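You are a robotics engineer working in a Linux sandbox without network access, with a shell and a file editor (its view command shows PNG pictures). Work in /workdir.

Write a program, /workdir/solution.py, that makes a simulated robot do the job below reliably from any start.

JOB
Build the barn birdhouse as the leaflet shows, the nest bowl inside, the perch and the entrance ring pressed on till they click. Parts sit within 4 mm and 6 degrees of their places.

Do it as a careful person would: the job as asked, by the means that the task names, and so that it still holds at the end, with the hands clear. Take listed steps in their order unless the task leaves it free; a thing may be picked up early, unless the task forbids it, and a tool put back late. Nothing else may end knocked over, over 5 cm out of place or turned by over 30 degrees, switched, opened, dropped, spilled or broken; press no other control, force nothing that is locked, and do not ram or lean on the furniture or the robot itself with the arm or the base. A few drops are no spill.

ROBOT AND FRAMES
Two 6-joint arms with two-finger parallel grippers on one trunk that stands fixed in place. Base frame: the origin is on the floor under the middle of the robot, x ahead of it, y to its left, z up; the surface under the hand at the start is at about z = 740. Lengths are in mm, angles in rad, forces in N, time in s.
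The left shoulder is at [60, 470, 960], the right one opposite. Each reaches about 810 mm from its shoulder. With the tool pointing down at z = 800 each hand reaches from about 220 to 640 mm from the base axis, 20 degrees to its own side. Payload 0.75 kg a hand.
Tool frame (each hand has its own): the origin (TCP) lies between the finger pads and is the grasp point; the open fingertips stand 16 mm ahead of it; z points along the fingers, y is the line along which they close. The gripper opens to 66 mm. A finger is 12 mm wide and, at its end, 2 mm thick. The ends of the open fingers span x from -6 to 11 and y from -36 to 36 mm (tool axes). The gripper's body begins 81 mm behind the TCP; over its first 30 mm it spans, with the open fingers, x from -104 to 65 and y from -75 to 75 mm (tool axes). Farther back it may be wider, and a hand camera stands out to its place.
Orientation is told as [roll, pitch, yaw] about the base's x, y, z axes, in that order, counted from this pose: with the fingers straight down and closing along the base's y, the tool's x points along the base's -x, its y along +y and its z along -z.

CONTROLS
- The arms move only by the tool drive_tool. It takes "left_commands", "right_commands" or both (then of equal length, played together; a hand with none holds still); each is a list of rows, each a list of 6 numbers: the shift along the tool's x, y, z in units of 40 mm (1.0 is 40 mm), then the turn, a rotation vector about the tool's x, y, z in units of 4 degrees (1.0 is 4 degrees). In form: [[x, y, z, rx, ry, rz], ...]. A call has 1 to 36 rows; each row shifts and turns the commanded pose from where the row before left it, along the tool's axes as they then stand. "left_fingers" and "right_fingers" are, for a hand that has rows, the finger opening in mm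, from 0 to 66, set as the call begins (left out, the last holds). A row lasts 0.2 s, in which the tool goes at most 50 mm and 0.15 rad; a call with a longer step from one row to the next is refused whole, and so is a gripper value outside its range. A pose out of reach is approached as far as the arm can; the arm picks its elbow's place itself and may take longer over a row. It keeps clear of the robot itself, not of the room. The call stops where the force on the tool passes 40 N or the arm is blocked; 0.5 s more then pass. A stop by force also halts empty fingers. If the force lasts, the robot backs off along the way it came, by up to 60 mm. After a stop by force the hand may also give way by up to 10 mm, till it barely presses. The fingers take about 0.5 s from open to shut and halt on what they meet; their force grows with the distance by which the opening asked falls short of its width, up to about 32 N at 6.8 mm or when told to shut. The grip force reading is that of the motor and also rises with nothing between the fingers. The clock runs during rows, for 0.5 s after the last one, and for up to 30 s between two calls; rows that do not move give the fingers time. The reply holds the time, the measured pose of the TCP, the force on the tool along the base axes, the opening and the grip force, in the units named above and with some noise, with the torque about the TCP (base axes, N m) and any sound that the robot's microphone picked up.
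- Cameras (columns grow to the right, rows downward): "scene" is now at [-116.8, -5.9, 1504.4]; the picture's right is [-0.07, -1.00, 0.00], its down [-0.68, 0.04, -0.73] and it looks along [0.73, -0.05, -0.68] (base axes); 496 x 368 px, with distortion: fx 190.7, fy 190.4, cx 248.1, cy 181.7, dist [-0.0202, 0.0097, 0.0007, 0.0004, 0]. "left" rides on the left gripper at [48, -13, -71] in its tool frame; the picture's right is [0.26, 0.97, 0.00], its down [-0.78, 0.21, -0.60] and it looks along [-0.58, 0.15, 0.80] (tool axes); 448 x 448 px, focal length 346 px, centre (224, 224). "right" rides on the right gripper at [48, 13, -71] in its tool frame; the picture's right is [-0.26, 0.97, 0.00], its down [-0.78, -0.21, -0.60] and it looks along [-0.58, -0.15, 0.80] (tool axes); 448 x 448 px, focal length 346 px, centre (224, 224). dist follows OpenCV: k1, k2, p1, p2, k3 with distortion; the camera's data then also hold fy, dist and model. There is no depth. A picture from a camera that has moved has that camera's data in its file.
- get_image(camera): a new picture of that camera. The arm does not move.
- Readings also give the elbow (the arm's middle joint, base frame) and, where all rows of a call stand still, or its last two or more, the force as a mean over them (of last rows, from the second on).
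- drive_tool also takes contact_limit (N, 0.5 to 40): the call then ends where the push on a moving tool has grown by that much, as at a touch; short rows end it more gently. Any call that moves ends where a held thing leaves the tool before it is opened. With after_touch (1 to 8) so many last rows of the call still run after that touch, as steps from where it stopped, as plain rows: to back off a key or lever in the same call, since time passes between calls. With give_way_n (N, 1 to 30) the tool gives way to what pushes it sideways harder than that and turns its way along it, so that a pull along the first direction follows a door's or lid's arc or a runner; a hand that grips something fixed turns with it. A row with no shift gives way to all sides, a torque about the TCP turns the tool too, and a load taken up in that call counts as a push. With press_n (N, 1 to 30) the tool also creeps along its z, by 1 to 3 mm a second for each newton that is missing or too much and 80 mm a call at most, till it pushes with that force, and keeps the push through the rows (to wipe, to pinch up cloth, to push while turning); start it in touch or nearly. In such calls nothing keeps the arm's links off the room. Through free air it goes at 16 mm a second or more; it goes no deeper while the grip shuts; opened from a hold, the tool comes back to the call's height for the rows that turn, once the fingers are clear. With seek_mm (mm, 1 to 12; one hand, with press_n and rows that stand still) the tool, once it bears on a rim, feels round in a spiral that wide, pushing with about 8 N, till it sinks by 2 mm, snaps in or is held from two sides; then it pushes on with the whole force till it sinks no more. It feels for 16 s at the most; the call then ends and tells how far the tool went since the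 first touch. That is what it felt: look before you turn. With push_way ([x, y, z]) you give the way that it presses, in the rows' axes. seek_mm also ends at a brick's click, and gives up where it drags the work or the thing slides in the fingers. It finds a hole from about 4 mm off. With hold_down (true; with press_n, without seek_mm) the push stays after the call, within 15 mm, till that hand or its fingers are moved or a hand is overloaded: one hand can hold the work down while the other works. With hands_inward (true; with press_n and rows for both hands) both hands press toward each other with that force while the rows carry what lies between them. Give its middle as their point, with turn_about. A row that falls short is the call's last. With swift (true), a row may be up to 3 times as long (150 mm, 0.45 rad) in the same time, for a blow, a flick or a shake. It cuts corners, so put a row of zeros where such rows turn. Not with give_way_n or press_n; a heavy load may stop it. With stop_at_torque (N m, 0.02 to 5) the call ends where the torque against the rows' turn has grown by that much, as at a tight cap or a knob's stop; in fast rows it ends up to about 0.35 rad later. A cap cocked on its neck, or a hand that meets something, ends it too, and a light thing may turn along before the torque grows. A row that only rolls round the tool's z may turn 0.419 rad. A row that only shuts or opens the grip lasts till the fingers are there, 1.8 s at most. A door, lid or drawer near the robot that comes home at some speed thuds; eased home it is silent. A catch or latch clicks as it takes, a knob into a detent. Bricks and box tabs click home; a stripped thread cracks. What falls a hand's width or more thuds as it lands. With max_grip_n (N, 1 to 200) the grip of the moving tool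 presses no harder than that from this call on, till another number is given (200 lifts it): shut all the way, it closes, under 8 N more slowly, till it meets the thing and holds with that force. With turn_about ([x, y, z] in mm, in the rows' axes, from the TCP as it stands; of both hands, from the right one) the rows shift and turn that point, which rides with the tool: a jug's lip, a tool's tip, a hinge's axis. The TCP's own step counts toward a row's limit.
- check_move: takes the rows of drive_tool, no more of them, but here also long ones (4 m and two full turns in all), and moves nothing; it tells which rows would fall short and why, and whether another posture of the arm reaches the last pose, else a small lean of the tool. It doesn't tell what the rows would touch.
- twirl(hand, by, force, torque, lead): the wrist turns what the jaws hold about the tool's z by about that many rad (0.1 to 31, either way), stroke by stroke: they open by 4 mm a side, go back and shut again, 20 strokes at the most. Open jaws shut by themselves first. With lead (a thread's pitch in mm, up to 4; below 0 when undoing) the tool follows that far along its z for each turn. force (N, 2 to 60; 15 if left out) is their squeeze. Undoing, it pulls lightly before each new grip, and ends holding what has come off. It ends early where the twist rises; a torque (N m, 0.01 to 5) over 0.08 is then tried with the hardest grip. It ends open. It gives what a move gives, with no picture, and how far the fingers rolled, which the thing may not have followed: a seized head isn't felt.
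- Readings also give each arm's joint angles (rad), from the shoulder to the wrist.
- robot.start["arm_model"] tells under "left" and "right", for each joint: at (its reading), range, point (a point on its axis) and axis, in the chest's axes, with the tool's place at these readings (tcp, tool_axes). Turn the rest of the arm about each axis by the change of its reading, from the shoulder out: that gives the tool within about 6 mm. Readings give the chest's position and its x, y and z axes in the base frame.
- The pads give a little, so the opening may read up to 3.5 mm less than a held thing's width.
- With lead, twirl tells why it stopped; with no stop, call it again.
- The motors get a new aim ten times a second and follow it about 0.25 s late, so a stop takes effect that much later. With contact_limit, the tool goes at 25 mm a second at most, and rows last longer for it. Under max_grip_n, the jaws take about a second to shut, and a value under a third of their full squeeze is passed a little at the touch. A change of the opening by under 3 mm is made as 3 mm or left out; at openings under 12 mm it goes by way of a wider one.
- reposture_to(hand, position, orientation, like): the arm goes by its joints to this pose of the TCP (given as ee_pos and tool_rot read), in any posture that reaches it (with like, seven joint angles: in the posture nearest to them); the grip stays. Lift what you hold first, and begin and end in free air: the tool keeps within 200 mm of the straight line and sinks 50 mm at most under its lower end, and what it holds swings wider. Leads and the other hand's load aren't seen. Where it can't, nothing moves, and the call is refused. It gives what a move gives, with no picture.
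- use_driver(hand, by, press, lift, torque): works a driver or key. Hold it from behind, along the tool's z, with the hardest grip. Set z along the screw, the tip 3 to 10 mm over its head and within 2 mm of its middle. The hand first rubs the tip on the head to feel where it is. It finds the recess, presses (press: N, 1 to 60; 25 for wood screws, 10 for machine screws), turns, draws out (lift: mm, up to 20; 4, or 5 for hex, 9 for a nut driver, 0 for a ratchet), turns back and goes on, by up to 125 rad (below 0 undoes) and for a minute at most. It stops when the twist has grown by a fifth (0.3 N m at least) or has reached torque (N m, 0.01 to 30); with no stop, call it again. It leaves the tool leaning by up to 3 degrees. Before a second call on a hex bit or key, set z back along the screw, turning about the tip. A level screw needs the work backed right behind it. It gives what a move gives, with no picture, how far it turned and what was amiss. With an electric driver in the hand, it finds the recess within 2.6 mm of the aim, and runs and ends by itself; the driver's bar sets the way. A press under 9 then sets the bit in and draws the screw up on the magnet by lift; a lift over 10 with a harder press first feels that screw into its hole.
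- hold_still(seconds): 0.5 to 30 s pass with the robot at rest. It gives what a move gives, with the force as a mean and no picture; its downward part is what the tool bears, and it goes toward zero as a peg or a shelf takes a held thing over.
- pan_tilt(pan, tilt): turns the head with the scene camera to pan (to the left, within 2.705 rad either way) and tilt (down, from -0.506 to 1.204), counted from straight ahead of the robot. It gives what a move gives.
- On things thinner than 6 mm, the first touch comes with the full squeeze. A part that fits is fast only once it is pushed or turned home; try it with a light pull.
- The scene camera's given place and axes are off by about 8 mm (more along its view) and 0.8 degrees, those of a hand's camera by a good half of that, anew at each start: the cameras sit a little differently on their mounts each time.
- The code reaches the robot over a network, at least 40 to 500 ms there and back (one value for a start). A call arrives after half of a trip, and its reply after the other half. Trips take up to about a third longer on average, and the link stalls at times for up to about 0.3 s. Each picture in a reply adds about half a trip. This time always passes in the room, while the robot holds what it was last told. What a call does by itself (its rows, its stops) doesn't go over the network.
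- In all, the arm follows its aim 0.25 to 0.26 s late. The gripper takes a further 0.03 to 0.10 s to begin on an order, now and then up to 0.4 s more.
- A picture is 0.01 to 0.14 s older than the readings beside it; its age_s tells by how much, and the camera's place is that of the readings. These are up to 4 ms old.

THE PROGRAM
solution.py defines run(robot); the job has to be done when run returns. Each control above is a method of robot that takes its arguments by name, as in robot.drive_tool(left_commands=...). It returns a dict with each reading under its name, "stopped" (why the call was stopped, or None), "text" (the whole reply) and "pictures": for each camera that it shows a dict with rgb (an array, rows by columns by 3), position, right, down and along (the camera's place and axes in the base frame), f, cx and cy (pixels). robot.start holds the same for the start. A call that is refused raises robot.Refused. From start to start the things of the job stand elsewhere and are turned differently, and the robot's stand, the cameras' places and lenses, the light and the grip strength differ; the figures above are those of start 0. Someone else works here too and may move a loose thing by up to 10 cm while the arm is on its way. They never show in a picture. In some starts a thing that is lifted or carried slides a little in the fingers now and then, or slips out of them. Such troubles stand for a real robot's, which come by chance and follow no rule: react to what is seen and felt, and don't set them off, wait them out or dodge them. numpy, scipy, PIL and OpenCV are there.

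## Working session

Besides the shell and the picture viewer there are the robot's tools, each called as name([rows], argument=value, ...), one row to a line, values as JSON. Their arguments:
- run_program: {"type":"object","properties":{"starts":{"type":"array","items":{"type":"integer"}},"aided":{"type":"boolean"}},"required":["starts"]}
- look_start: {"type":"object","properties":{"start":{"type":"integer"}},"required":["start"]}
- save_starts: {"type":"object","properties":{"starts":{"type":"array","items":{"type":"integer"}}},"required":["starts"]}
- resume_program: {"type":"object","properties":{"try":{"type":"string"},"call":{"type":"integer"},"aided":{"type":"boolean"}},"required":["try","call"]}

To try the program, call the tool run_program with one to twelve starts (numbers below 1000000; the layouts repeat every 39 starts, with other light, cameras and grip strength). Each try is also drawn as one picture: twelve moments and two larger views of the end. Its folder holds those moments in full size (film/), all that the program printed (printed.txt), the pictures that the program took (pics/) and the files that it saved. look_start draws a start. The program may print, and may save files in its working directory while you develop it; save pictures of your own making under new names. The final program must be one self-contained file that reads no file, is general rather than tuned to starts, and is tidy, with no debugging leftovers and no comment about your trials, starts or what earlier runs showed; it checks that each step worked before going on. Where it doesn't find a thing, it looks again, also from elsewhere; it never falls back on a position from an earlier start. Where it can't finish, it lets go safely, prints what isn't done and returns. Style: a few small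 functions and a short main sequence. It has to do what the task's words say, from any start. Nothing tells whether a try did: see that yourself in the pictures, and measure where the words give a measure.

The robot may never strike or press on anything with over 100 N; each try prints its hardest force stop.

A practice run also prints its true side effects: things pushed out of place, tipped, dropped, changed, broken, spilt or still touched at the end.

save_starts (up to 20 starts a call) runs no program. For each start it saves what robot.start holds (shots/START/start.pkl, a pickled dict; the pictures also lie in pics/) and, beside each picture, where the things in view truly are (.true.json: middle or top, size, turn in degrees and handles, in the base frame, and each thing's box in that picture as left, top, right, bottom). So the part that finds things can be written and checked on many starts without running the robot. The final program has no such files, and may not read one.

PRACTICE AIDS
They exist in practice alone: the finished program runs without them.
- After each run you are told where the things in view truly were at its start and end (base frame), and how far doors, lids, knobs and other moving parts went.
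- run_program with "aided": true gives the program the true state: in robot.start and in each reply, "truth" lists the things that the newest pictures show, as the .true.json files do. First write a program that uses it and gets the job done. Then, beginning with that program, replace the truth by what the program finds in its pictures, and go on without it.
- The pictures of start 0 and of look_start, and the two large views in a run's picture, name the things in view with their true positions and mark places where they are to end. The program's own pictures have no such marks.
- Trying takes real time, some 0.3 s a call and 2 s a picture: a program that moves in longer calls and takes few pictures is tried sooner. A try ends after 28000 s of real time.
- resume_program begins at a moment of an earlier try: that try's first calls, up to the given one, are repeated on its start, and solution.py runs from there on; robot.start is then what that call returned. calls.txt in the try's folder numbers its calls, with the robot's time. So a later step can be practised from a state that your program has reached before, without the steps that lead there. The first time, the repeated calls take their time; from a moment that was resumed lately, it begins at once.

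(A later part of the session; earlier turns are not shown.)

run_program(starts=[363,364,365,366,367,368,369,370,371,372,373,374])

```text
start 363: the program ran to its end; ended at 1713 s after 793 calls; force stops 0; side effects: none; picture: runs/049_start363/film.png
truly, at the start (base frame, mm): birdhouse floor middle [530.0, -36.0, 759.0], turned -167.0 degrees; nest bowl middle [389.0, 55.0, 763.0], turned -97.0 degrees; front gable middle [622.0, 159.0, 820.0], turned -90.0 degrees; flower gable middle [626.0, 304.0, 820.0], turned -90.0 degrees; window wall middle [526.0, 301.0, 804.0], turned -90.0 degrees; roof panel middle [628.0, -276.0, 783.0], turned -173.0 degrees; window wall middle [526.0, 157.0, 804.0], turned -90.0 degrees; roof panel middle [558.0, -276.0, 783.0], turned -173.0 degrees; ridge beam middle [434.0, 177.0, 765.0], turned -123.0 degrees; wooden cupola middle [356.0, 362.0, 763.0], turned -103.0 degrees; cupola roof middle [365.0, -81.0, 758.0], turned -47.0 degrees; rooster vane middle [473.0, -223.0, 772.0], turned -90.0 degrees; entrance ring middle [357.0, -300.0, 752.0], turned -161.0 degrees; birdhouse project board middle [497.0, -21.0, 749.0], turned -90.0 degrees
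truly, at the end (base frame, mm): birdhouse floor middle [399.0, -1.0, 759.0], turned -1.0 degrees; front gable middle [398.0, -50.0, 833.0], turned -1.0 degrees; flower gable middle [400.0, 63.0, 833.0], turned -1.0 degrees; roof panel middle [356.0, 9.0, 890.0], turned 179.0 degrees; window wall middle [345.0, 10.0, 817.0], turned -91.0 degrees; roof panel middle [442.0, 7.0, 890.0], turned -1.0 degrees; ridge beam middle [399.0, 9.0, 910.0], turned 179.0 degrees; wooden cupola middle [399.0, 9.0, 936.0], turned -1.0 degrees; cupola roof middle [399.0, 9.0, 958.0], turned 0.0 degrees; rooster vane middle [400.0, 9.0, 984.0], turned 0.0 degrees
drops {'first panel', 'floor', 'far wall'}
floor: the floor is not where it was
far wall: the far wall is not where it was
perch: the way to the perch is blocked
ALL DONE []

start 364: the program ran to its end; ended at 1449 s after 717 calls; force stops 0; side effects: none; picture: runs/049_start364/film.png
truly, at the start (base frame, mm): birdhouse floor middle [383.0, -141.0, 759.0], turned -1.0 degrees; nest bowl middle [578.0, -151.0, 763.0], turned -31.0 degrees; front gable middle [575.0, 60.0, 820.0], turned -90.0 degrees; flower gable middle [580.0, 205.0, 820.0], turned -90.0 degrees; window wall middle [480.0, 202.0, 804.0], turned -90.0 degrees; roof panel middle [580.0, -375.0, 783.0], turned -102.0 degrees; window wall middle [480.0, 58.0, 804.0], turned -90.0 degrees; roof panel middle [510.0, -375.0, 783.0], turned -102.0 degrees; ridge beam middle [391.0, 84.0, 765.0], turned 0.0 degrees; wooden cupola middle [340.0, 273.0, 763.0], turned -111.0 degrees; cupola roof middle [299.0, 106.0, 758.0], turned -141.0 degrees; rooster vane middle [425.0, -322.0, 772.0], turned -90.0 degrees; entrance ring middle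 [314.0, -294.0, 752.0], turned 77.0 degrees; wooden perch middle [448.0, -415.0, 752.0], turned 70.0 degrees; birdhouse project board middle [450.0, -120.0, 749.0], turned -90.0 degrees; birdhouse leaflet middle [744.0, -107.0, 873.0], turned -93.0 degrees
truly, at the end (base frame, mm): birdhouse floor middle [354.0, 6.0, 759.0], turned 0.0 degrees; front gable middle [355.0, -43.0, 833.0], turned 0.0 degrees; flower gable middle [354.0, 70.0, 833.0], turned 0.0 degrees; roof panel middle [311.0, 16.0, 890.0], turned -180.0 degrees; window wall middle [300.0, 16.0, 817.0], turned -90.0 degrees; roof panel middle [398.0, 16.0, 890.0], turned 0.0 degrees; ridge beam middle [355.0, 16.0, 910.0], turned 0.0 degrees; wooden cupola middle [355.0, 16.0, 936.0], turned 0.0 degrees; cupola roof middle [355.0, 17.0, 958.0], turned -180.0 degrees; rooster vane middle [356.0, 17.0, 984.0], turned 0.0 degrees
drops {'far wall', 'floor', 'first panel'}
floor: the floor is not where it was
far wall: the far wall is not where it was
first panel: the first panel is not where it was
ALL DONE []

start 365: the program ran to its end; ended at 2173 s after 973 calls; force stops 0; side effects: none; picture: runs/049_start365/film.png
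truly, at the start (base frame, mm): birdhouse floor middle [597.0, -29.0, 759.0], turned 178.0 degrees; nest bowl middle [392.0, -149.0, 763.0], turned 136.0 degrees; front gable middle [625.0, 210.0, 820.0], turned -90.0 degrees; flower gable middle [630.0, 355.0, 820.0], turned -90.0 degrees; window wall middle [530.0, 352.0, 804.0], turned -90.0 degrees; roof panel middle [630.0, -225.0, 783.0], turned -180.0 degrees; window wall middle [530.0, 208.0, 804.0], turned -90.0 degrees; roof panel middle [560.0, -225.0, 783.0], turned -180.0 degrees; ridge beam middle [297.0, 290.0, 747.0], turned 176.0 degrees; wooden cupola middle [386.0, 373.0, 763.0], turned -104.0 degrees; rooster vane middle [475.0, -172.0, 772.0], turned -90.0 degrees; entrance ring middle [361.0, -303.0, 752.0], turned 1.0 degrees; wooden perch middle [459.0, -316.0, 752.0], turned 2.0 degrees; birdhouse project board middle [500.0, 30.0, 749.0], turned -90.0 degrees
truly, at the end (base frame, mm): birdhouse floor middle [387.0, 0.0, 759.0], turned -2.0 degrees; front gable middle [386.0, -49.0, 833.0], turned -2.0 degrees; flower gable middle [389.0, 64.0, 833.0], turned -2.0 degrees; roof panel middle [344.0, 11.0, 890.0], turned 178.0 degrees; window wall middle [333.0, 12.0, 817.0], turned -92.0 degrees; roof panel middle [431.0, 8.0, 890.0], turned -2.0 degrees; ridge beam middle [388.0, 11.0, 910.0], turned 178.0 degrees; wooden cupola middle [388.0, 11.0, 936.0], turned -1.0 degrees; cupola roof middle [388.0, 11.0, 958.0], turned -1.0 degrees; rooster vane middle [389.0, 11.0, 984.0], turned 0.0 degrees
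drops {'beam', 'first panel', 'second panel'}
floor: the way to the floor is blocked
beam: the beam is not where it was
beam: the fingers missed the beam
beam: the beam is not where it was
first panel: the first panel does not go in
second panel: the second panel is not where it was
second panel: the way to the second panel is blocked
ALL DONE []

start 366: the program ran to its end; ended at 12 s after 8 calls; force stops 0; side effects: none; picture: runs/049_start366/film.png
truly, at the start (base frame, mm): birdhouse floor middle [521.0, -92.0, 759.0], turned -94.0 degrees; nest bowl middle [390.0, -230.0, 763.0], turned -90.0 degrees; front gable middle [625.0, 110.0, 820.0], turned -90.0 degrees; flower gable middle [630.0, 255.0, 820.0], turned -90.0 degrees; window wall middle [530.0, 252.0, 804.0], turned -90.0 degrees; roof panel middle [630.0, -325.0, 783.0], turned -174.0 degrees; window wall middle [530.0, 108.0, 804.0], turned -90.0 degrees; roof panel middle [560.0, -325.0, 783.0], turned -174.0 degrees; ridge beam middle [382.0, 73.0, 765.0], turned 124.0 degrees; wooden cupola middle [420.0, 346.0, 761.0], turned 55.0 degrees; cupola roof middle [377.0, 182.0, 758.0], turned -96.0 degrees; rooster vane middle [475.0, -272.0, 772.0], turned -90.0 degrees; entrance ring middle [379.0, -299.0, 752.0], turned -166.0 degrees; wooden perch middle [588.0, -441.0, 752.0], turned -139.0 degrees; birdhouse project board middle [500.0, -70.0, 749.0], turned -90.0 degrees
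truly, at the end (base frame, mm): birdhouse floor middle [521.0, -92.0, 759.0], turned -94.0 degrees; nest bowl middle [390.0, -230.0, 763.0], turned -90.0 degrees; front gable middle [625.0, 110.0, 820.0], turned -90.0 degrees; flower gable middle [630.0, 255.0, 820.0], turned -90.0 degrees; window wall middle [530.0, 252.0, 804.0], turned -90.0 degrees; roof panel middle [630.0, -325.0, 783.0], turned -174.0 degrees; window wall middle [530.0, 108.0, 804.0], turned -90.0 degrees; roof panel middle [560.0, -325.0, 783.0], turned -174.0 degrees; ridge beam middle [382.0, 73.0, 765.0], turned 124.0 degrees; wooden cupola middle [420.0, 346.0, 761.0], turned 55.0 degrees; cupola roof middle [377.0, 182.0, 758.0], turned -96.0 degrees; rooster vane middle [475.0, -272.0, 772.0], turned -90.0 degrees; entrance ring middle [379.0, -299.0, 752.0], turned -166.0 degrees; wooden perch middle [588.0, -441.0, 752.0], turned -139.0 degrees
drops {'flower gable', 'front gable', 'floor'}
FAILED Trouble('the board or the floor is not in sight')

start 367: the program ran to its end; ended at 2940 s after 1178 calls; force stops 0; side effects: none; picture: runs/049_start367/film.png
truly, at the start (base frame, mm): birdhouse floor middle [420.0, -20.0, 759.0], turned -90.0 degrees; nest bowl middle [585.0, 37.0, 763.0], turned -97.0 degrees; front gable middle [575.0, 160.0, 820.0], turned -90.0 degrees; flower gable middle [580.0, 305.0, 820.0], turned -90.0 degrees; window wall middle [480.0, 302.0, 804.0], turned -90.0 degrees; roof panel middle [580.0, -275.0, 783.0], turned -161.0 degrees; window wall middle [480.0, 158.0, 804.0], turned -90.0 degrees; roof panel middle [510.0, -275.0, 783.0], turned -161.0 degrees; ridge beam middle [446.0, 162.0, 765.0], turned -174.0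 degrees; wooden cupola middle [312.0, 325.0, 763.0], turned 14.0 degrees; cupola roof middle [303.0, 222.0, 758.0], turned -147.0 degrees; rooster vane middle [425.0, -221.0, 772.0], turned -90.0 degrees; entrance ring middle [353.0, -296.0, 752.0], turned 144.0 degrees; wooden perch middle [341.0, -385.0, 752.0], turned -173.0 degrees; birdhouse project board middle [450.0, -20.0, 749.0], turned -90.0 degrees
truly, at the end (base frame, mm): birdhouse floor middle [374.0, 24.0, 759.0], turned 5.0 degrees; nest bowl middle [373.0, 34.0, 775.0], turned 158.0 degrees; front gable middle [378.0, -24.0, 833.0], turned 5.0 degrees; flower gable middle [368.0, 88.0, 833.0], turned 5.0 degrees; window wall middle [427.0, 39.0, 817.0], turned -85.0 degrees; roof panel middle [580.0, -274.0, 783.0], turned -5.0 degrees; window wall middle [319.0, 30.0, 817.0], turned -85.0 degrees; roof panel middle [510.0, -274.0, 783.0], turned -5.0 degrees; ridge beam middle [459.0, 172.0, 763.0], turned -175.0 degrees; wooden cupola middle [312.0, 326.0, 763.0], turned 14.0 degrees; cupola roof middle [303.0, 223.0, 758.0], turned -147.0 degrees; rooster vane middle [425.0, -220.0, 772.0], turned -90.0 degrees; entrance ring middle [351.0, -143.0, 752.0], turned -63.0 degrees; wooden perch middle [379.0, -42.0, 818.0], turned 5.0 degrees
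drops {'ring', 'perch', 'far wall', 'vane'}
far wall: the far wall is not where it was
far wall: the left arm can't go straight there
perch: the perch is not where it was
ring: the ring is not where it was
ring: the ring did not click
ring: the ring did not click
ring: the ring did not click
FAILED Trouble('the ring does not get to its place')

start 368: the program ran to its end; ended at 1776 s after 797 calls; force stops 1, the hardest at 40 N; side effects: none; picture: runs/049_start368/film.png
truly, at the start (base frame, mm): birdhouse floor middle [492.0, -18.0, 759.0], turned 70.0 degrees; nest bowl middle [340.0, -130.0, 763.0], turned -90.0 degrees; front gable middle [575.0, 210.0, 820.0], turned -90.0 degrees; flower gable middle [580.0, 355.0, 820.0], turned -90.0 degrees; window wall middle [480.0, 352.0, 804.0], turned -90.0 degrees; roof panel middle [580.0, -225.0, 783.0], turned -178.0 degrees; window wall middle [480.0, 208.0, 804.0], turned -90.0 degrees; roof panel middle [510.0, -225.0, 783.0], turned -178.0 degrees; ridge beam middle [390.0, 280.0, 765.0], turned 0.0 degrees; wooden cupola middle [353.0, 335.0, 763.0], turned -90.0 degrees; cupola roof middle [302.0, 40.0, 758.0], turned 58.0 degrees; rooster vane middle [425.0, -172.0, 772.0], turned -90.0 degrees; entrance ring middle [306.0, -239.0, 752.0], turned 41.0 degrees; wooden perch middle [469.0, -359.0, 752.0], turned 45.0 degrees; birdhouse project board middle [450.0, 30.0, 749.0], turned -90.0 degrees
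truly, at the end (base frame, mm): birdhouse floor middle [352.0, 6.0, 759.0], turned 0.0 degrees; front gable middle [352.0, -43.0, 833.0], turned 0.0 degrees; flower gable middle [352.0, 70.0, 833.0], turned 0.0 degrees; roof panel middle [309.0, 16.0, 890.0], turned 180.0 degrees; window wall middle [298.0, 16.0, 817.0], turned -90.0 degrees; roof panel middle [395.0, 16.0, 890.0], turned 0.0 degrees; ridge beam middle [352.0, 17.0, 910.0], turned 180.0 degrees; wooden cupola middle [352.0, 18.0, 936.0], turned 0.0 degrees; cupola roof middle [352.0, 18.0, 958.0], turned 0.0 degrees; rooster vane middle [354.0, 18.0, 984.0], turned 0.0 degrees
drops {'flower gable', 'front gable', 'floor'}
floor: the floor is not where it was
flower gable: the flower gable is not where it was
front gable: the front gable is not where it was
perch: the perch sticks
ALL DONE []

start 369: the program ran to its end; ended at 1811 s after 753 calls; force stops 0; side effects: none; picture: runs/049_start369/film.png
truly, at the start (base frame, mm): birdhouse floor middle [404.0, -129.0, 759.0], turned 89.0 degrees; nest bowl middle [561.0, -225.0, 763.0], turned 56.0 degrees; front gable middle [574.0, 50.0, 820.0], turned -90.0 degrees; flower gable middle [579.0, 195.0, 820.0], turned -90.0 degrees; window wall middle [479.0, 192.0, 804.0], turned -90.0 degrees; roof panel middle [578.0, -385.0, 783.0], turned -159.0 degrees; window wall middle [478.0, 48.0, 804.0], turned -90.0 degrees; roof panel middle [508.0, -385.0, 783.0], turned -159.0 degrees; ridge beam middle [426.0, 93.0, 765.0], turned 17.0 degrees; cupola roof middle [627.0, 142.0, 757.0], turned 33.0 degrees; rooster vane middle [423.0, -331.0, 772.0], turned -90.0 degrees; entrance ring middle [271.0, -184.0, 751.0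], turned -80.0 degrees; wooden perch middle [461.0, -439.0, 752.0], turned 28.0 degrees; birdhouse project board middle [448.0, -130.0, 749.0], turned -90.0 degrees
truly, at the end (base frame, mm): birdhouse floor middle [350.0, -1.0, 759.0], turned 0.0 degrees; nest bowl middle [349.0, 9.0, 775.0], turned 85.0 degrees; front gable middle [350.0, -50.0, 833.0], turned 0.0 degrees; flower gable middle [350.0, 63.0, 833.0], turned 0.0 degrees; window wall middle [404.0, 9.0, 817.0], turned -90.0 degrees; roof panel middle [578.0, -385.0, 783.0], turned -12.0 degrees; window wall middle [296.0, 9.0, 817.0], turned -90.0 degrees; roof panel middle [508.0, -385.0, 783.0], turned -12.0 degrees; ridge beam middle [361.0, -454.0, 765.0], turned 60.0 degrees; wooden cupola middle [534.0, 257.0, 763.0], turned -119.0 degrees; cupola roof middle [628.0, 142.0, 757.0], turned 32.0 degrees; rooster vane middle [423.0, -331.0, 772.0], turned -90.0 degrees
drops {'far wall', 'ring', 'perch', 'vane'}
far wall: the far wall is not where it was
far wall: the far wall is not where it was
far wall: the far wall is not where it was
far wall: the far wall is not where it was
perch: the perch is not where it was
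perch: the way to the perch is blocked
ring: the ring is not where it was
ring: the ring is not where it was
ring: the ring is not where it was
ring: the ring is not where it was
ring: the ring is not where it was
ring: the ring is not where it was
ring: the ring is not where it was
ring: the ring is not where it was
FAILED Lost('the ring is not where it was')

start 370: the program ran to its end; ended at 1527 s after 732 calls; force stops 0; side effects: none; picture: runs/049_start370/film.png
truly, at the start (base frame, mm): birdhouse floor middle [486.0, -89.0, 759.0], turned 179.0 degrees; nest bowl middle [370.0, -241.0, 763.0], turned 21.0 degrees; front gable middle [575.0, 110.0, 820.0], turned -90.0 degrees; flower gable middle [580.0, 255.0, 820.0], turned -90.0 degrees; window wall middle [480.0, 252.0, 804.0], turned -90.0 degrees; roof panel middle [580.0, -325.0, 783.0], turned -175.0 degrees; window wall middle [480.0, 108.0, 804.0], turned -90.0 degrees; roof panel middle [510.0, -325.0, 783.0], turned -175.0 degrees; ridge beam middle [430.0, 136.0, 765.0], turned -16.0 degrees; wooden cupola middle [384.0, 276.0, 763.0], turned -147.0 degrees; cupola roof middle [316.0, -120.0, 758.0], turned -178.0 degrees; rooster vane middle [425.0, -272.0, 772.0], turned -90.0 degrees; entrance ring middle [271.0, -368.0, 750.0], turned 13.0 degrees; wooden perch middle [484.0, -437.0, 752.0], turned -161.0 degrees; birdhouse project board middle [450.0, -70.0, 749.0], turned -90.0 degrees
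truly, at the end (base frame, mm): birdhouse floor middle [359.0, 9.0, 759.0], turned 2.0 degrees; front gable middle [361.0, -40.0, 833.0], turned 2.0 degrees; flower gable middle [356.0, 73.0, 833.0], turned 2.0 degrees; roof panel middle [315.0, 17.0, 890.0], turned -178.0 degrees; window wall middle [305.0, 17.0, 817.0], turned -88.0 degrees; roof panel middle [402.0, 20.0, 890.0], turned 2.0 degrees; ridge beam middle [358.0, 19.0, 910.0], turned 2.0 degrees; wooden cupola middle [359.0, 18.0, 936.0], turned -88.0 degrees; cupola roof middle [359.0, 18.0, 958.0], turned -178.0 degrees; rooster vane middle [360.0, 18.0, 984.0], turned 2.0 degrees
drops {'bowl', 'cupola', 'flower gable', 'hat'}
bowl: the bowl is not where it was
flower gable: the flower gable is not where it was
cupola: the cupola is not where it was
hat: the hat is not where it was
ALL DONE []

start 371: the program ran to its end; ended at 955 s after 297 calls; force stops 0; side effects: bird nest on the floor; picture: runs/049_start371/film.png
truly, at the start (base frame, mm): birdhouse floor middle [544.0, 14.0, 759.0], turned -91.0 degrees; nest bowl middle [390.0, -130.0, 763.0], turned -90.0 degrees; front gable middle [625.0, 210.0, 820.0], turned -90.0 degrees; flower gable middle [630.0, 355.0, 820.0], turned -90.0 degrees; window wall middle [530.0, 352.0, 804.0], turned -90.0 degrees; roof panel middle [630.0, -225.0, 783.0], turned -174.0 degrees; window wall middle [530.0, 208.0, 804.0], turned -90.0 degrees; roof panel middle [560.0, -225.0, 783.0], turned -174.0 degrees; ridge beam middle [377.0, 171.0, 765.0], turned -87.0 degrees; wooden cupola middle [479.0, 394.0, 763.0], turned 178.0 degrees; cupola roof middle [383.0, 281.0, 758.0], turned 85.0 degrees; rooster vane middle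 [475.0, -172.0, 772.0], turned -90.0 degrees; entrance ring middle [358.0, -319.0, 752.0], turned -35.0 degrees; wooden perch middle [475.0, -375.0, 751.0], turned -17.0 degrees; birdhouse project board middle [500.0, 30.0, 749.0], turned -90.0 degrees
truly, at the end (base frame, mm): birdhouse floor middle [403.0, -2.0, 759.0], turned -1.0 degrees; front gable middle [626.0, 210.0, 820.0], turned -90.0 degrees; flower gable middle [630.0, 355.0, 820.0], turned -90.0 degrees; window wall middle [530.0, 352.0, 804.0], turned -90.0 degrees; roof panel middle [630.0, -225.0, 783.0], turned -14.0 degrees; window wall middle [530.0, 208.0, 804.0], turned -90.0 degrees; roof panel middle [560.0, -225.0, 783.0], turned -14.0 degrees; ridge beam middle [377.0, 171.0, 765.0], turned -87.0 degrees; wooden cupola middle [479.0, 394.0, 763.0], turned 178.0 degrees; cupola roof middle [383.0, 281.0, 758.0], turned 85.0 degrees; rooster vane middle [475.0, -172.0, 772.0], turned -90.0 degrees; entrance ring middle [358.0, -319.0, 752.0], turned -36.0 degrees; wooden perch middle [475.0, -375.0, 751.0], turned -17.0 degrees
drops {'cupola', 'flower gable', 'hat', 'bowl'}
floor: the floor is not where it was
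bowl: the bowl is not where it was
bowl: the bowl is not where it was
bowl: the bowl is not where it was
bowl: the bowl is not where it was
bowl: the bowl is not where it was
bowl: the bowl is not where it was
bowl: the bowl is not where it was
bowl: the bowl is not where it was
FAILED Lost('the bowl is not where it was')

start 372: the program ran to its end; ended at 2379 s after 974 calls; force stops 0; side effects: none; picture: runs/049_start372/film.png
truly, at the start (base frame, mm): birdhouse floor middle [562.0, -175.0, 759.0], turned -108.0 degrees; nest bowl middle [457.0, -7.0, 763.0], turned 94.0 degrees; front gable middle [625.0, 60.0, 820.0], turned -90.0 degrees; flower gable middle [630.0, 205.0, 820.0], turned -90.0 degrees; window wall middle [530.0, 202.0, 804.0], turned -90.0 degrees; roof panel middle [630.0, -375.0, 783.0], turned -179.0 degrees; window wall middle [530.0, 58.0, 804.0], turned -90.0 degrees; roof panel middle [560.0, -375.0, 783.0], turned -179.0 degrees; ridge beam middle [297.0, 140.0, 747.0], turned -177.0 degrees; wooden cupola middle [578.0, 294.0, 761.0], turned -3.0 degrees; cupola roof middle [322.0, 17.0, 757.0], turned -27.0 degrees; rooster vane middle [475.0, -322.0, 772.0], turned -90.0 degrees; entrance ring middle [422.0, -370.0, 752.0], turned -94.0 degrees; wooden perch middle [511.0, -492.0, 752.0], turned 169.0 degrees; birdhouse project board middle [500.0, -120.0, 749.0], turned -90.0 degrees
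truly, at the end (base frame, mm): birdhouse floor middle [392.0, 2.0, 759.0], turned -3.0 degrees; front gable middle [390.0, -46.0, 833.0], turned -3.0 degrees; flower gable middle [395.0, 66.0, 833.0], turned -3.0 degrees; roof panel middle [350.0, 13.0, 890.0], turned 177.0 degrees; window wall middle [339.0, 14.0, 817.0], turned -93.0 degrees; roof panel middle [436.0, 10.0, 890.0], turned -3.0 degrees; ridge beam middle [393.0, 11.0, 910.0], turned 177.0 degrees; wooden cupola middle [393.0, 11.0, 936.0], turned 177.0 degrees; cupola roof middle [394.0, 12.0, 958.0], turned -3.0 degrees; rooster vane middle [395.0, 11.0, 984.0], turned -2.0 degrees
drops {'first panel', 'floor', 'far wall'}
floor: the floor is not where it was
far wall: the far wall is not where it was
perch: the perch is not where it was
first panel: the first panel is not where it was
first panel: the first panel is not where it was
cupola: the cupola is not where it was
ALL DONE []

start 373: the program ran to its end; ended at 2420 s after 943 calls; force stops 0; side effects: bird roof0 on the floor; picture: runs/049_start373/film.png
truly, at the start (base frame, mm): birdhouse floor middle [564.0, -114.0, 759.0], turned 42.0 degrees; nest bowl middle [387.0, -129.0, 763.0], turned 20.0 degrees; front gable middle [625.0, 110.0, 820.0], turned -90.0 degrees; flower gable middle [630.0, 255.0, 820.0], turned -90.0 degrees; window wall middle [530.0, 252.0, 804.0], turned -90.0 degrees; roof panel middle [630.0, -325.0, 783.0], turned -177.0 degrees; window wall middle [530.0, 108.0, 804.0], turned -90.0 degrees; roof panel middle [560.0, -325.0, 783.0], turned -177.0 degrees; ridge beam middle [445.0, 112.0, 765.0], turned 2.0 degrees; wooden cupola middle [447.0, 255.0, 763.0], turned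 -25.0 degrees; cupola roof middle [489.0, 169.0, 758.0], turned 93.0 degrees; rooster vane middle [475.0, -271.0, 772.0], turned -90.0 degrees; entrance ring middle [418.0, -317.0, 752.0], turned -176.0 degrees; wooden perch middle [527.0, -365.0, 752.0], turned -35.0 degrees; birdhouse project board middle [500.0, -70.0, 749.0], turned -90.0 degrees
truly, at the end (base frame, mm): birdhouse floor middle [387.0, 6.0, 759.0], turned 2.0 degrees; nest bowl middle [387.0, 17.0, 775.0], turned 164.0 degrees; front gable middle [388.0, -43.0, 833.0], turned 2.0 degrees; flower gable middle [385.0, 70.0, 833.0], turned 2.0 degrees; window wall middle [440.0, 18.0, 817.0], turned -88.0 degrees; roof panel middle [268.0, 30.0, 4.0], turned 9.0 degrees; window wall middle [333.0, 14.0, 817.0], turned -88.0 degrees; roof panel middle [430.0, 17.0, 890.0], turned 2.0 degrees; ridge beam middle [386.0, 14.0, 910.0], turned 2.0 degrees; wooden cupola middle [424.0, 257.0, 763.0], turned -23.0 degrees; cupola roof middle [474.0, 173.0, 758.0], turned 89.0 degrees; rooster vane middle [468.0, -269.0, 772.0], turned -88.0 degrees; entrance ring middle [389.0, -49.0, 860.0], turned -177.0 degrees; wooden perch middle [389.0, -60.0, 818.0], turned 2.0 degrees
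drops {'first panel', 'second panel', 'beam'}
floor: the beam is not where it was
ring: there is no room to press the ring on
ring: there is no room to press the ring on
first panel: the first panel is not where it was
second panel: the second panel is not where it was
second panel: the second panel is not where it was
second panel: the second panel is not where it was
second panel: the second panel is not where it was
second panel: the second panel is not where it was
second panel: the second panel is not where it was
second panel: the second panel is not where it was
second panel: the second panel is not where it was
FAILED Lost('the second panel is not where it was')

start 374: the program ran to its end; ended at 2274 s after 896 calls; force stops 0; side effects: none; picture: runs/049_start374/film.png
truly, at the start (base frame, mm): birdhouse floor middle [571.0, 43.0, 759.0], turned -80.0 degrees; nest bowl middle [408.0, -149.0, 763.0], turned 77.0 degrees; front gable middle [625.0, 210.0, 820.0], turned -90.0 degrees; flower gable middle [630.0, 355.0, 820.0], turned -90.0 degrees; window wall middle [530.0, 352.0, 804.0], turned -90.0 degrees; roof panel middle [630.0, -225.0, 783.0], turned -173.0 degrees; window wall middle [530.0, 208.0, 804.0], turned -90.0 degrees; roof panel middle [560.0, -225.0, 783.0], turned -173.0 degrees; ridge beam middle [424.0, 230.0, 765.0], turned 86.0 degrees; wooden cupola middle [452.0, 384.0, 763.0], turned -121.0 degrees; cupola roof middle [372.0, 158.0, 758.0], turned 18.0 degrees; rooster vane middle [475.0, -172.0, 772.0], turned -90.0 degrees; entrance ring middle [390.0, -220.0, 752.0], turned -90.0 degrees; wooden perch middle [383.0, -346.0, 752.0], turned -41.0 degrees; birdhouse project board middle [500.0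, 30.0, 749.0], turned -90.0 degrees
truly, at the end (base frame, mm): birdhouse floor middle [402.0, 1.0, 759.0], turned 0.0 degrees; front gable middle [402.0, -48.0, 833.0], turned 0.0 degrees; flower gable middle [401.0, 65.0, 833.0], turned 0.0 degrees; roof panel middle [359.0, 10.0, 890.0], turned -179.0 degrees; window wall middle [348.0, 11.0, 817.0], turned -90.0 degrees; roof panel middle [445.0, 11.0, 890.0], turned 1.0 degrees; ridge beam middle [402.0, 12.0, 910.0], turned 0.0 degrees; wooden cupola middle [698.0, 81.0, 754.0], turned -88.0 degrees; cupola roof middle [372.0, 158.0, 758.0], turned 18.0 degrees; rooster vane middle [475.0, -172.0, 772.0], turned -90.0 degrees
drops {'hat', 'flower gable', 'bowl', 'cupola'}
bowl: the bowl is not where it was
flower gable: the flower gable is not where it was
ring: there is no room to press the ring on
cupola: the cupola is not where it was
cupola: the cupola is not where it was
cupola: the cupola is not where it was
cupola: the cupola is not where it was
cupola: the cupola is not where it was
cupola: the cupola is not where it was
cupola: the cupola is not where it was
cupola: the cupola is not where it was
FAILED Lost('the cupola is not where it was')
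```

```bash
cd /workdir && ls && ls runs | tail -30
```

```text
__pycache__
an13.py
an22.py
an25.py
an25b.py
bird.py
build.py
dev.py
devrun.py
dropper.py
dv.py
e1.py
e2.py
e3.py
e4.py
ed.py
ev.sh
final.py
final_solution.py
gb.py
gt.py
kin.py
ld.py
lg.sh
lk.py
mem.sh
p0.txt
p1.txt
pd.py
pics
plan39.py
pushes.py
refit.py
ro.sh
rp.py
runs
shapes0.py
shots
sl.py
solution.py
src
src_c10
src_c11a
src_c12
src_c13
src_c14
src_c5
src_c6
src_c7
src_c8
src_c9
st.py
start0
t1.py
t10.py
t11.py
t12.py
t13.py
t14.py
t15.py
t16.py
t17.py
t18.py
t19.py
t2.py
t20.py
t21.py
t22.py
t23.py
t24.py
t25.py
t26.py
t27.py
t28.py
t29.py
t3.py
t30.py
t31.py
t32.py
t33.py
t34.py
t35.py
t36.py
t37.py
t38.py
t39.py
t4.py
t5.py
t6.py
t7.py
t8.py
t9.py
tab.py
tab2.py
tr.py
tries.py
tune.py
up.py
v
vis0.py
whole.py
wrapper.py
045_start208
045_start210
045_start211
045_start212
046_start139
046_start190
046_start252
046_start270
046_start316
046_start356
046_start357
046_start358
046_start359
046_start360
046_start361
046_start362
047_start361
048_start212
049_start363
049_start364
049_start365
049_start366
049_start367
049_start368
049_start369
049_start370
049_start371
049_start372
049_start373
049_start374
```

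```bash
cd /workdir && cat src/s9_scout.py
```

```text
# ---------------------------------------------------------------- finding the parts

SMALL = ("beam", "bowl", "hat", "ring", "cupola", "perch")
SWEEPS = [(-60, -290), (-60, 290), (-80, 150), (-80, -100), (110, -90), (110, 60), (90, 330), (-150, 380),
          (-150, -380), (60, -380), (170, 250)]


class Scout:
    """Moves the hand cameras about to calibrate the arms and to find things."""

    def __init__(self, robot):
        self.robot, self.world = robot, World()
        self.arms = {hand: Arm(robot, self.world, hand) for hand in HANDS}
        self.eyes = Eyes(robot, self.world)

    def post(self, hand, point, distance, wish, unlike=(), ignore=()):
        """Turns a hand's camera on a point. False where the arm can't get a view."""
        for joints in itertools.islice(vantages(self.world, hand, point, distance, wish, unlike, ignore), 3):
            with contextlib.suppress(Trouble):
                self.arms[hand].travel(joints, OPEN)
                return True
        return False

    def watch(self, hand, *view, **options):
        if self.post(hand, *view, **options):
            self.eyes.take(hand)
            return True
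        return False

    def nearer(self, point):
        """The hand on a point's side, or else the empty one; the other arm is parked."""
        hand = min(HANDS, key=lambda hand: (bool(self.arms[hand].load), norm(point - SHOULDER[hand])))
        self.arms[OTHER[hand]].park()
        return hand

    def park(self):
        for arm in self.arms.values():
            arm.park()

    def overview(self, names):
        """Finds large things with the head's camera."""
        self.park()
        for pan, tilt in ((0, .9), (-.25, .8), (.25, 1)):
            self.robot.pan_tilt(pan=pan, tilt=tilt)
            self.eyes.take("scene")
            if all(self.eyes.spot(name) for name in names):
                return
        raise Trouble(f"the {' or the '.join(names)} is not in sight")

    def calibrate(self, hand):
        """Views the floor from unlike postures, which tells the arm's errors."""
        used = []
        self.arms[OTHER[hand]].park()
        for distance in (300, 250, 280, 230, 250):
            if self.watch(hand, self.world.pose("floor")[:3, 3], distance, -Z * .4, used):
                used.append(self.world.joints(hand))
                if self.eyes.measure("floor", far=False) or self.eyes.spot("floor"):
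                    self.eyes.measure_all([name for name in self.world.known() if name != "floor"])
                    for name in self.missing(SMALL) * (len(used) > 2):
                        self.eyes.spot(name)

    def missing(self, names):
        return [name for name in names if name not in self.world.parent]

    def sweep(self, names, first=()):
        """Looks over the board place by place, then from the head, then closer at what was glimpsed, till these are found."""
        glimpsed, tried, board = [], [], self.world.pose("board")
        for point in [*first, *carry(board, level(SWEEPS, 15))]:
            if self.missing(names) and self.watch(self.nearer(point), point, 290, -Z, ignore=SHAPES):
                self.eyes.measure_all(self.world.known())
                for name in [name for name in self.missing(names) if not self.eyes.spot(name)]:
                    glimpsed += self.eyes.glimpses(name)
        if self.missing(names):
            self.park()
            self.eyes.take("scene")
            glimpsed[:0] = [glimpse for name in self.missing(names) for glimpse in self.eyes.glimpses(name)]
        glimpsed.sort(key=lambda glimpse: (np.abs(carry(inv(board), glimpse[1])[:2]) > [170, 400]).any())
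        while glimpsed and len(tried) < 14:
            name, point = glimpsed.pop(0)
            again = sum(norm(point - other) < 40 for other in tried)
            if self.missing([name]) and again < 3:
                tried.append(point)
                hand, size = self.nearer(point), np.ptp(HULLS[name], axis=0).max()
                wish = -Z + (0, unit(point - SHOULDER[hand]), X * .6)[again]
                if self.watch(hand, point, 160 + size, wish) and not self.eyes.spot(name):
                    glimpsed += self.eyes.glimpses(name)

    def search_roof(self, name):
        """Looks for a fallen panel on top of the house."""
        self.eyes.aloft = name
        for hand in HANDS:
            if self.missing([name]) and self.watch(self.nearer(SHOULDER[hand]), carry(self.world.pose("floor"), Z * 140), 270, -Z):
                self.eyes.spot(name)
        self.eyes.aloft = None

    def regard(self, hand, name):
        """Measures a fallen plate, or a part that the other hand holds, face on. True if it is seen."""
        for side in (1, -1, .3):
            frame = self.world.pose(name) @ shift(SHAPES[name].boxes[0].mean(0))
            facing = frame[:3, 1] * np.sign(frame[:3, 1] @ (unit(frame[:3, 3] - SHOULDER[hand]) - Z))
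            if self.watch(hand, frame[:3, 3], 220, facing * side - Z * .6, ignore=[name]):
                self.world.slacken(name, 2)
                if self.eyes.measure(name):
                    if "panel" in name and self.world.parent[name] not in HANDS:
                        self.eyes.orient_panel(name)
                    return True
                if self.world.parent[name] not in HANDS:
                    self.eyes.spot(name)
        return False

    def inspect(self, name, parent, frame):
        """Looks for a thing at a given seat, from one side after another. True if it is there."""
        point = carry(self.world.pose(parent) @ frame, SHAPES[name].boxes[0].mean(0))
        for wish in (X - Z, Y - Z, -Y - Z):
            self.world.put(name, parent, frame, spread(1.5, 1.5))
            if self.watch(self.nearer(point), point, 230, wish * .6, ignore=[name]) and self.eyes.measure(name):
                return True
        self.world.forget(name)
        return False

    def close_up(self, name, wish):
        """Measures a loose part from near by. Gives how far the camera is toward its z, 0 if it isn't seen there."""
        point = self.world.pose(name)[:3, 3]
        if self.watch(self.nearer(point), point, 150, wish * 2, ignore=[name]):
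            if (self.eyes.measure(name) or self.eyes.spot(name)) and norm(self.world.pose(name)[:3, 3] - point) < 20:
                return unit(self.world.pose(self.eyes.eye, name)[:3, 3])[2]
        return 0

    def orient_hat(self):
        """Tells which way the hat's slot runs, by its dark."""
        for wish in (0, X * .4, Y * .4, 0):
            if self.close_up("hat", wish - Z) > .45:
                along, across = [self.eyes.brightness("hat", level(np.outer([-5, 5], way), 23.5)) for way in np.eye(2)]
                log('orient hat', along, across)
                if abs(along - across) > .5:
                    return self.eyes.rest("hat", self.world.pose("hat") @ (EYE if along < across else CROSSWISE), 1, 2)
        raise Lost("hat")

    def orient_perch(self):
        """Tells which end of the perch has the dark socket."""
        axis, socket = self.world.pose("perch")[:3, 2], np.zeros(3)
        for wish in (axis - Z * .6, -axis - Z * .6, axis - Z, -axis - Z):
            toward = self.close_up("perch", wish)
            if abs(toward) > .45:
                inner, rim = np.array([[self.eyes.brightness("perch", level(circle(radius), z))
                                        for z in np.linspace(15, 21, 13) * np.sign(toward)] for radius in (2.4, 3.9)])
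                socket += ((rim - inner).max() - .26) * np.sign(toward) * self.world.pose("perch")[:3, 2]
                log('orient perch', toward, (rim - inner).max(), socket)
            if norm(socket) > .4:
                break
        if not socket.any():
            raise Lost("perch")
        frame = self.world.pose("perch")
        self.eyes.rest("perch", frame @ (EYE if socket @ frame[:3, 2] < 0 else spin(X, 180)), 1, 2)

    def survey(self):
        self.overview(["board", "floor"])
        for name, frame in RACKED.items():
            self.world.put(name, "board", frame, spread(.8, 1))
        for hand in HANDS:
            self.calibrate(hand)
        self.sweep(SMALL)
        self.world.home = self.world.pose("board")
```

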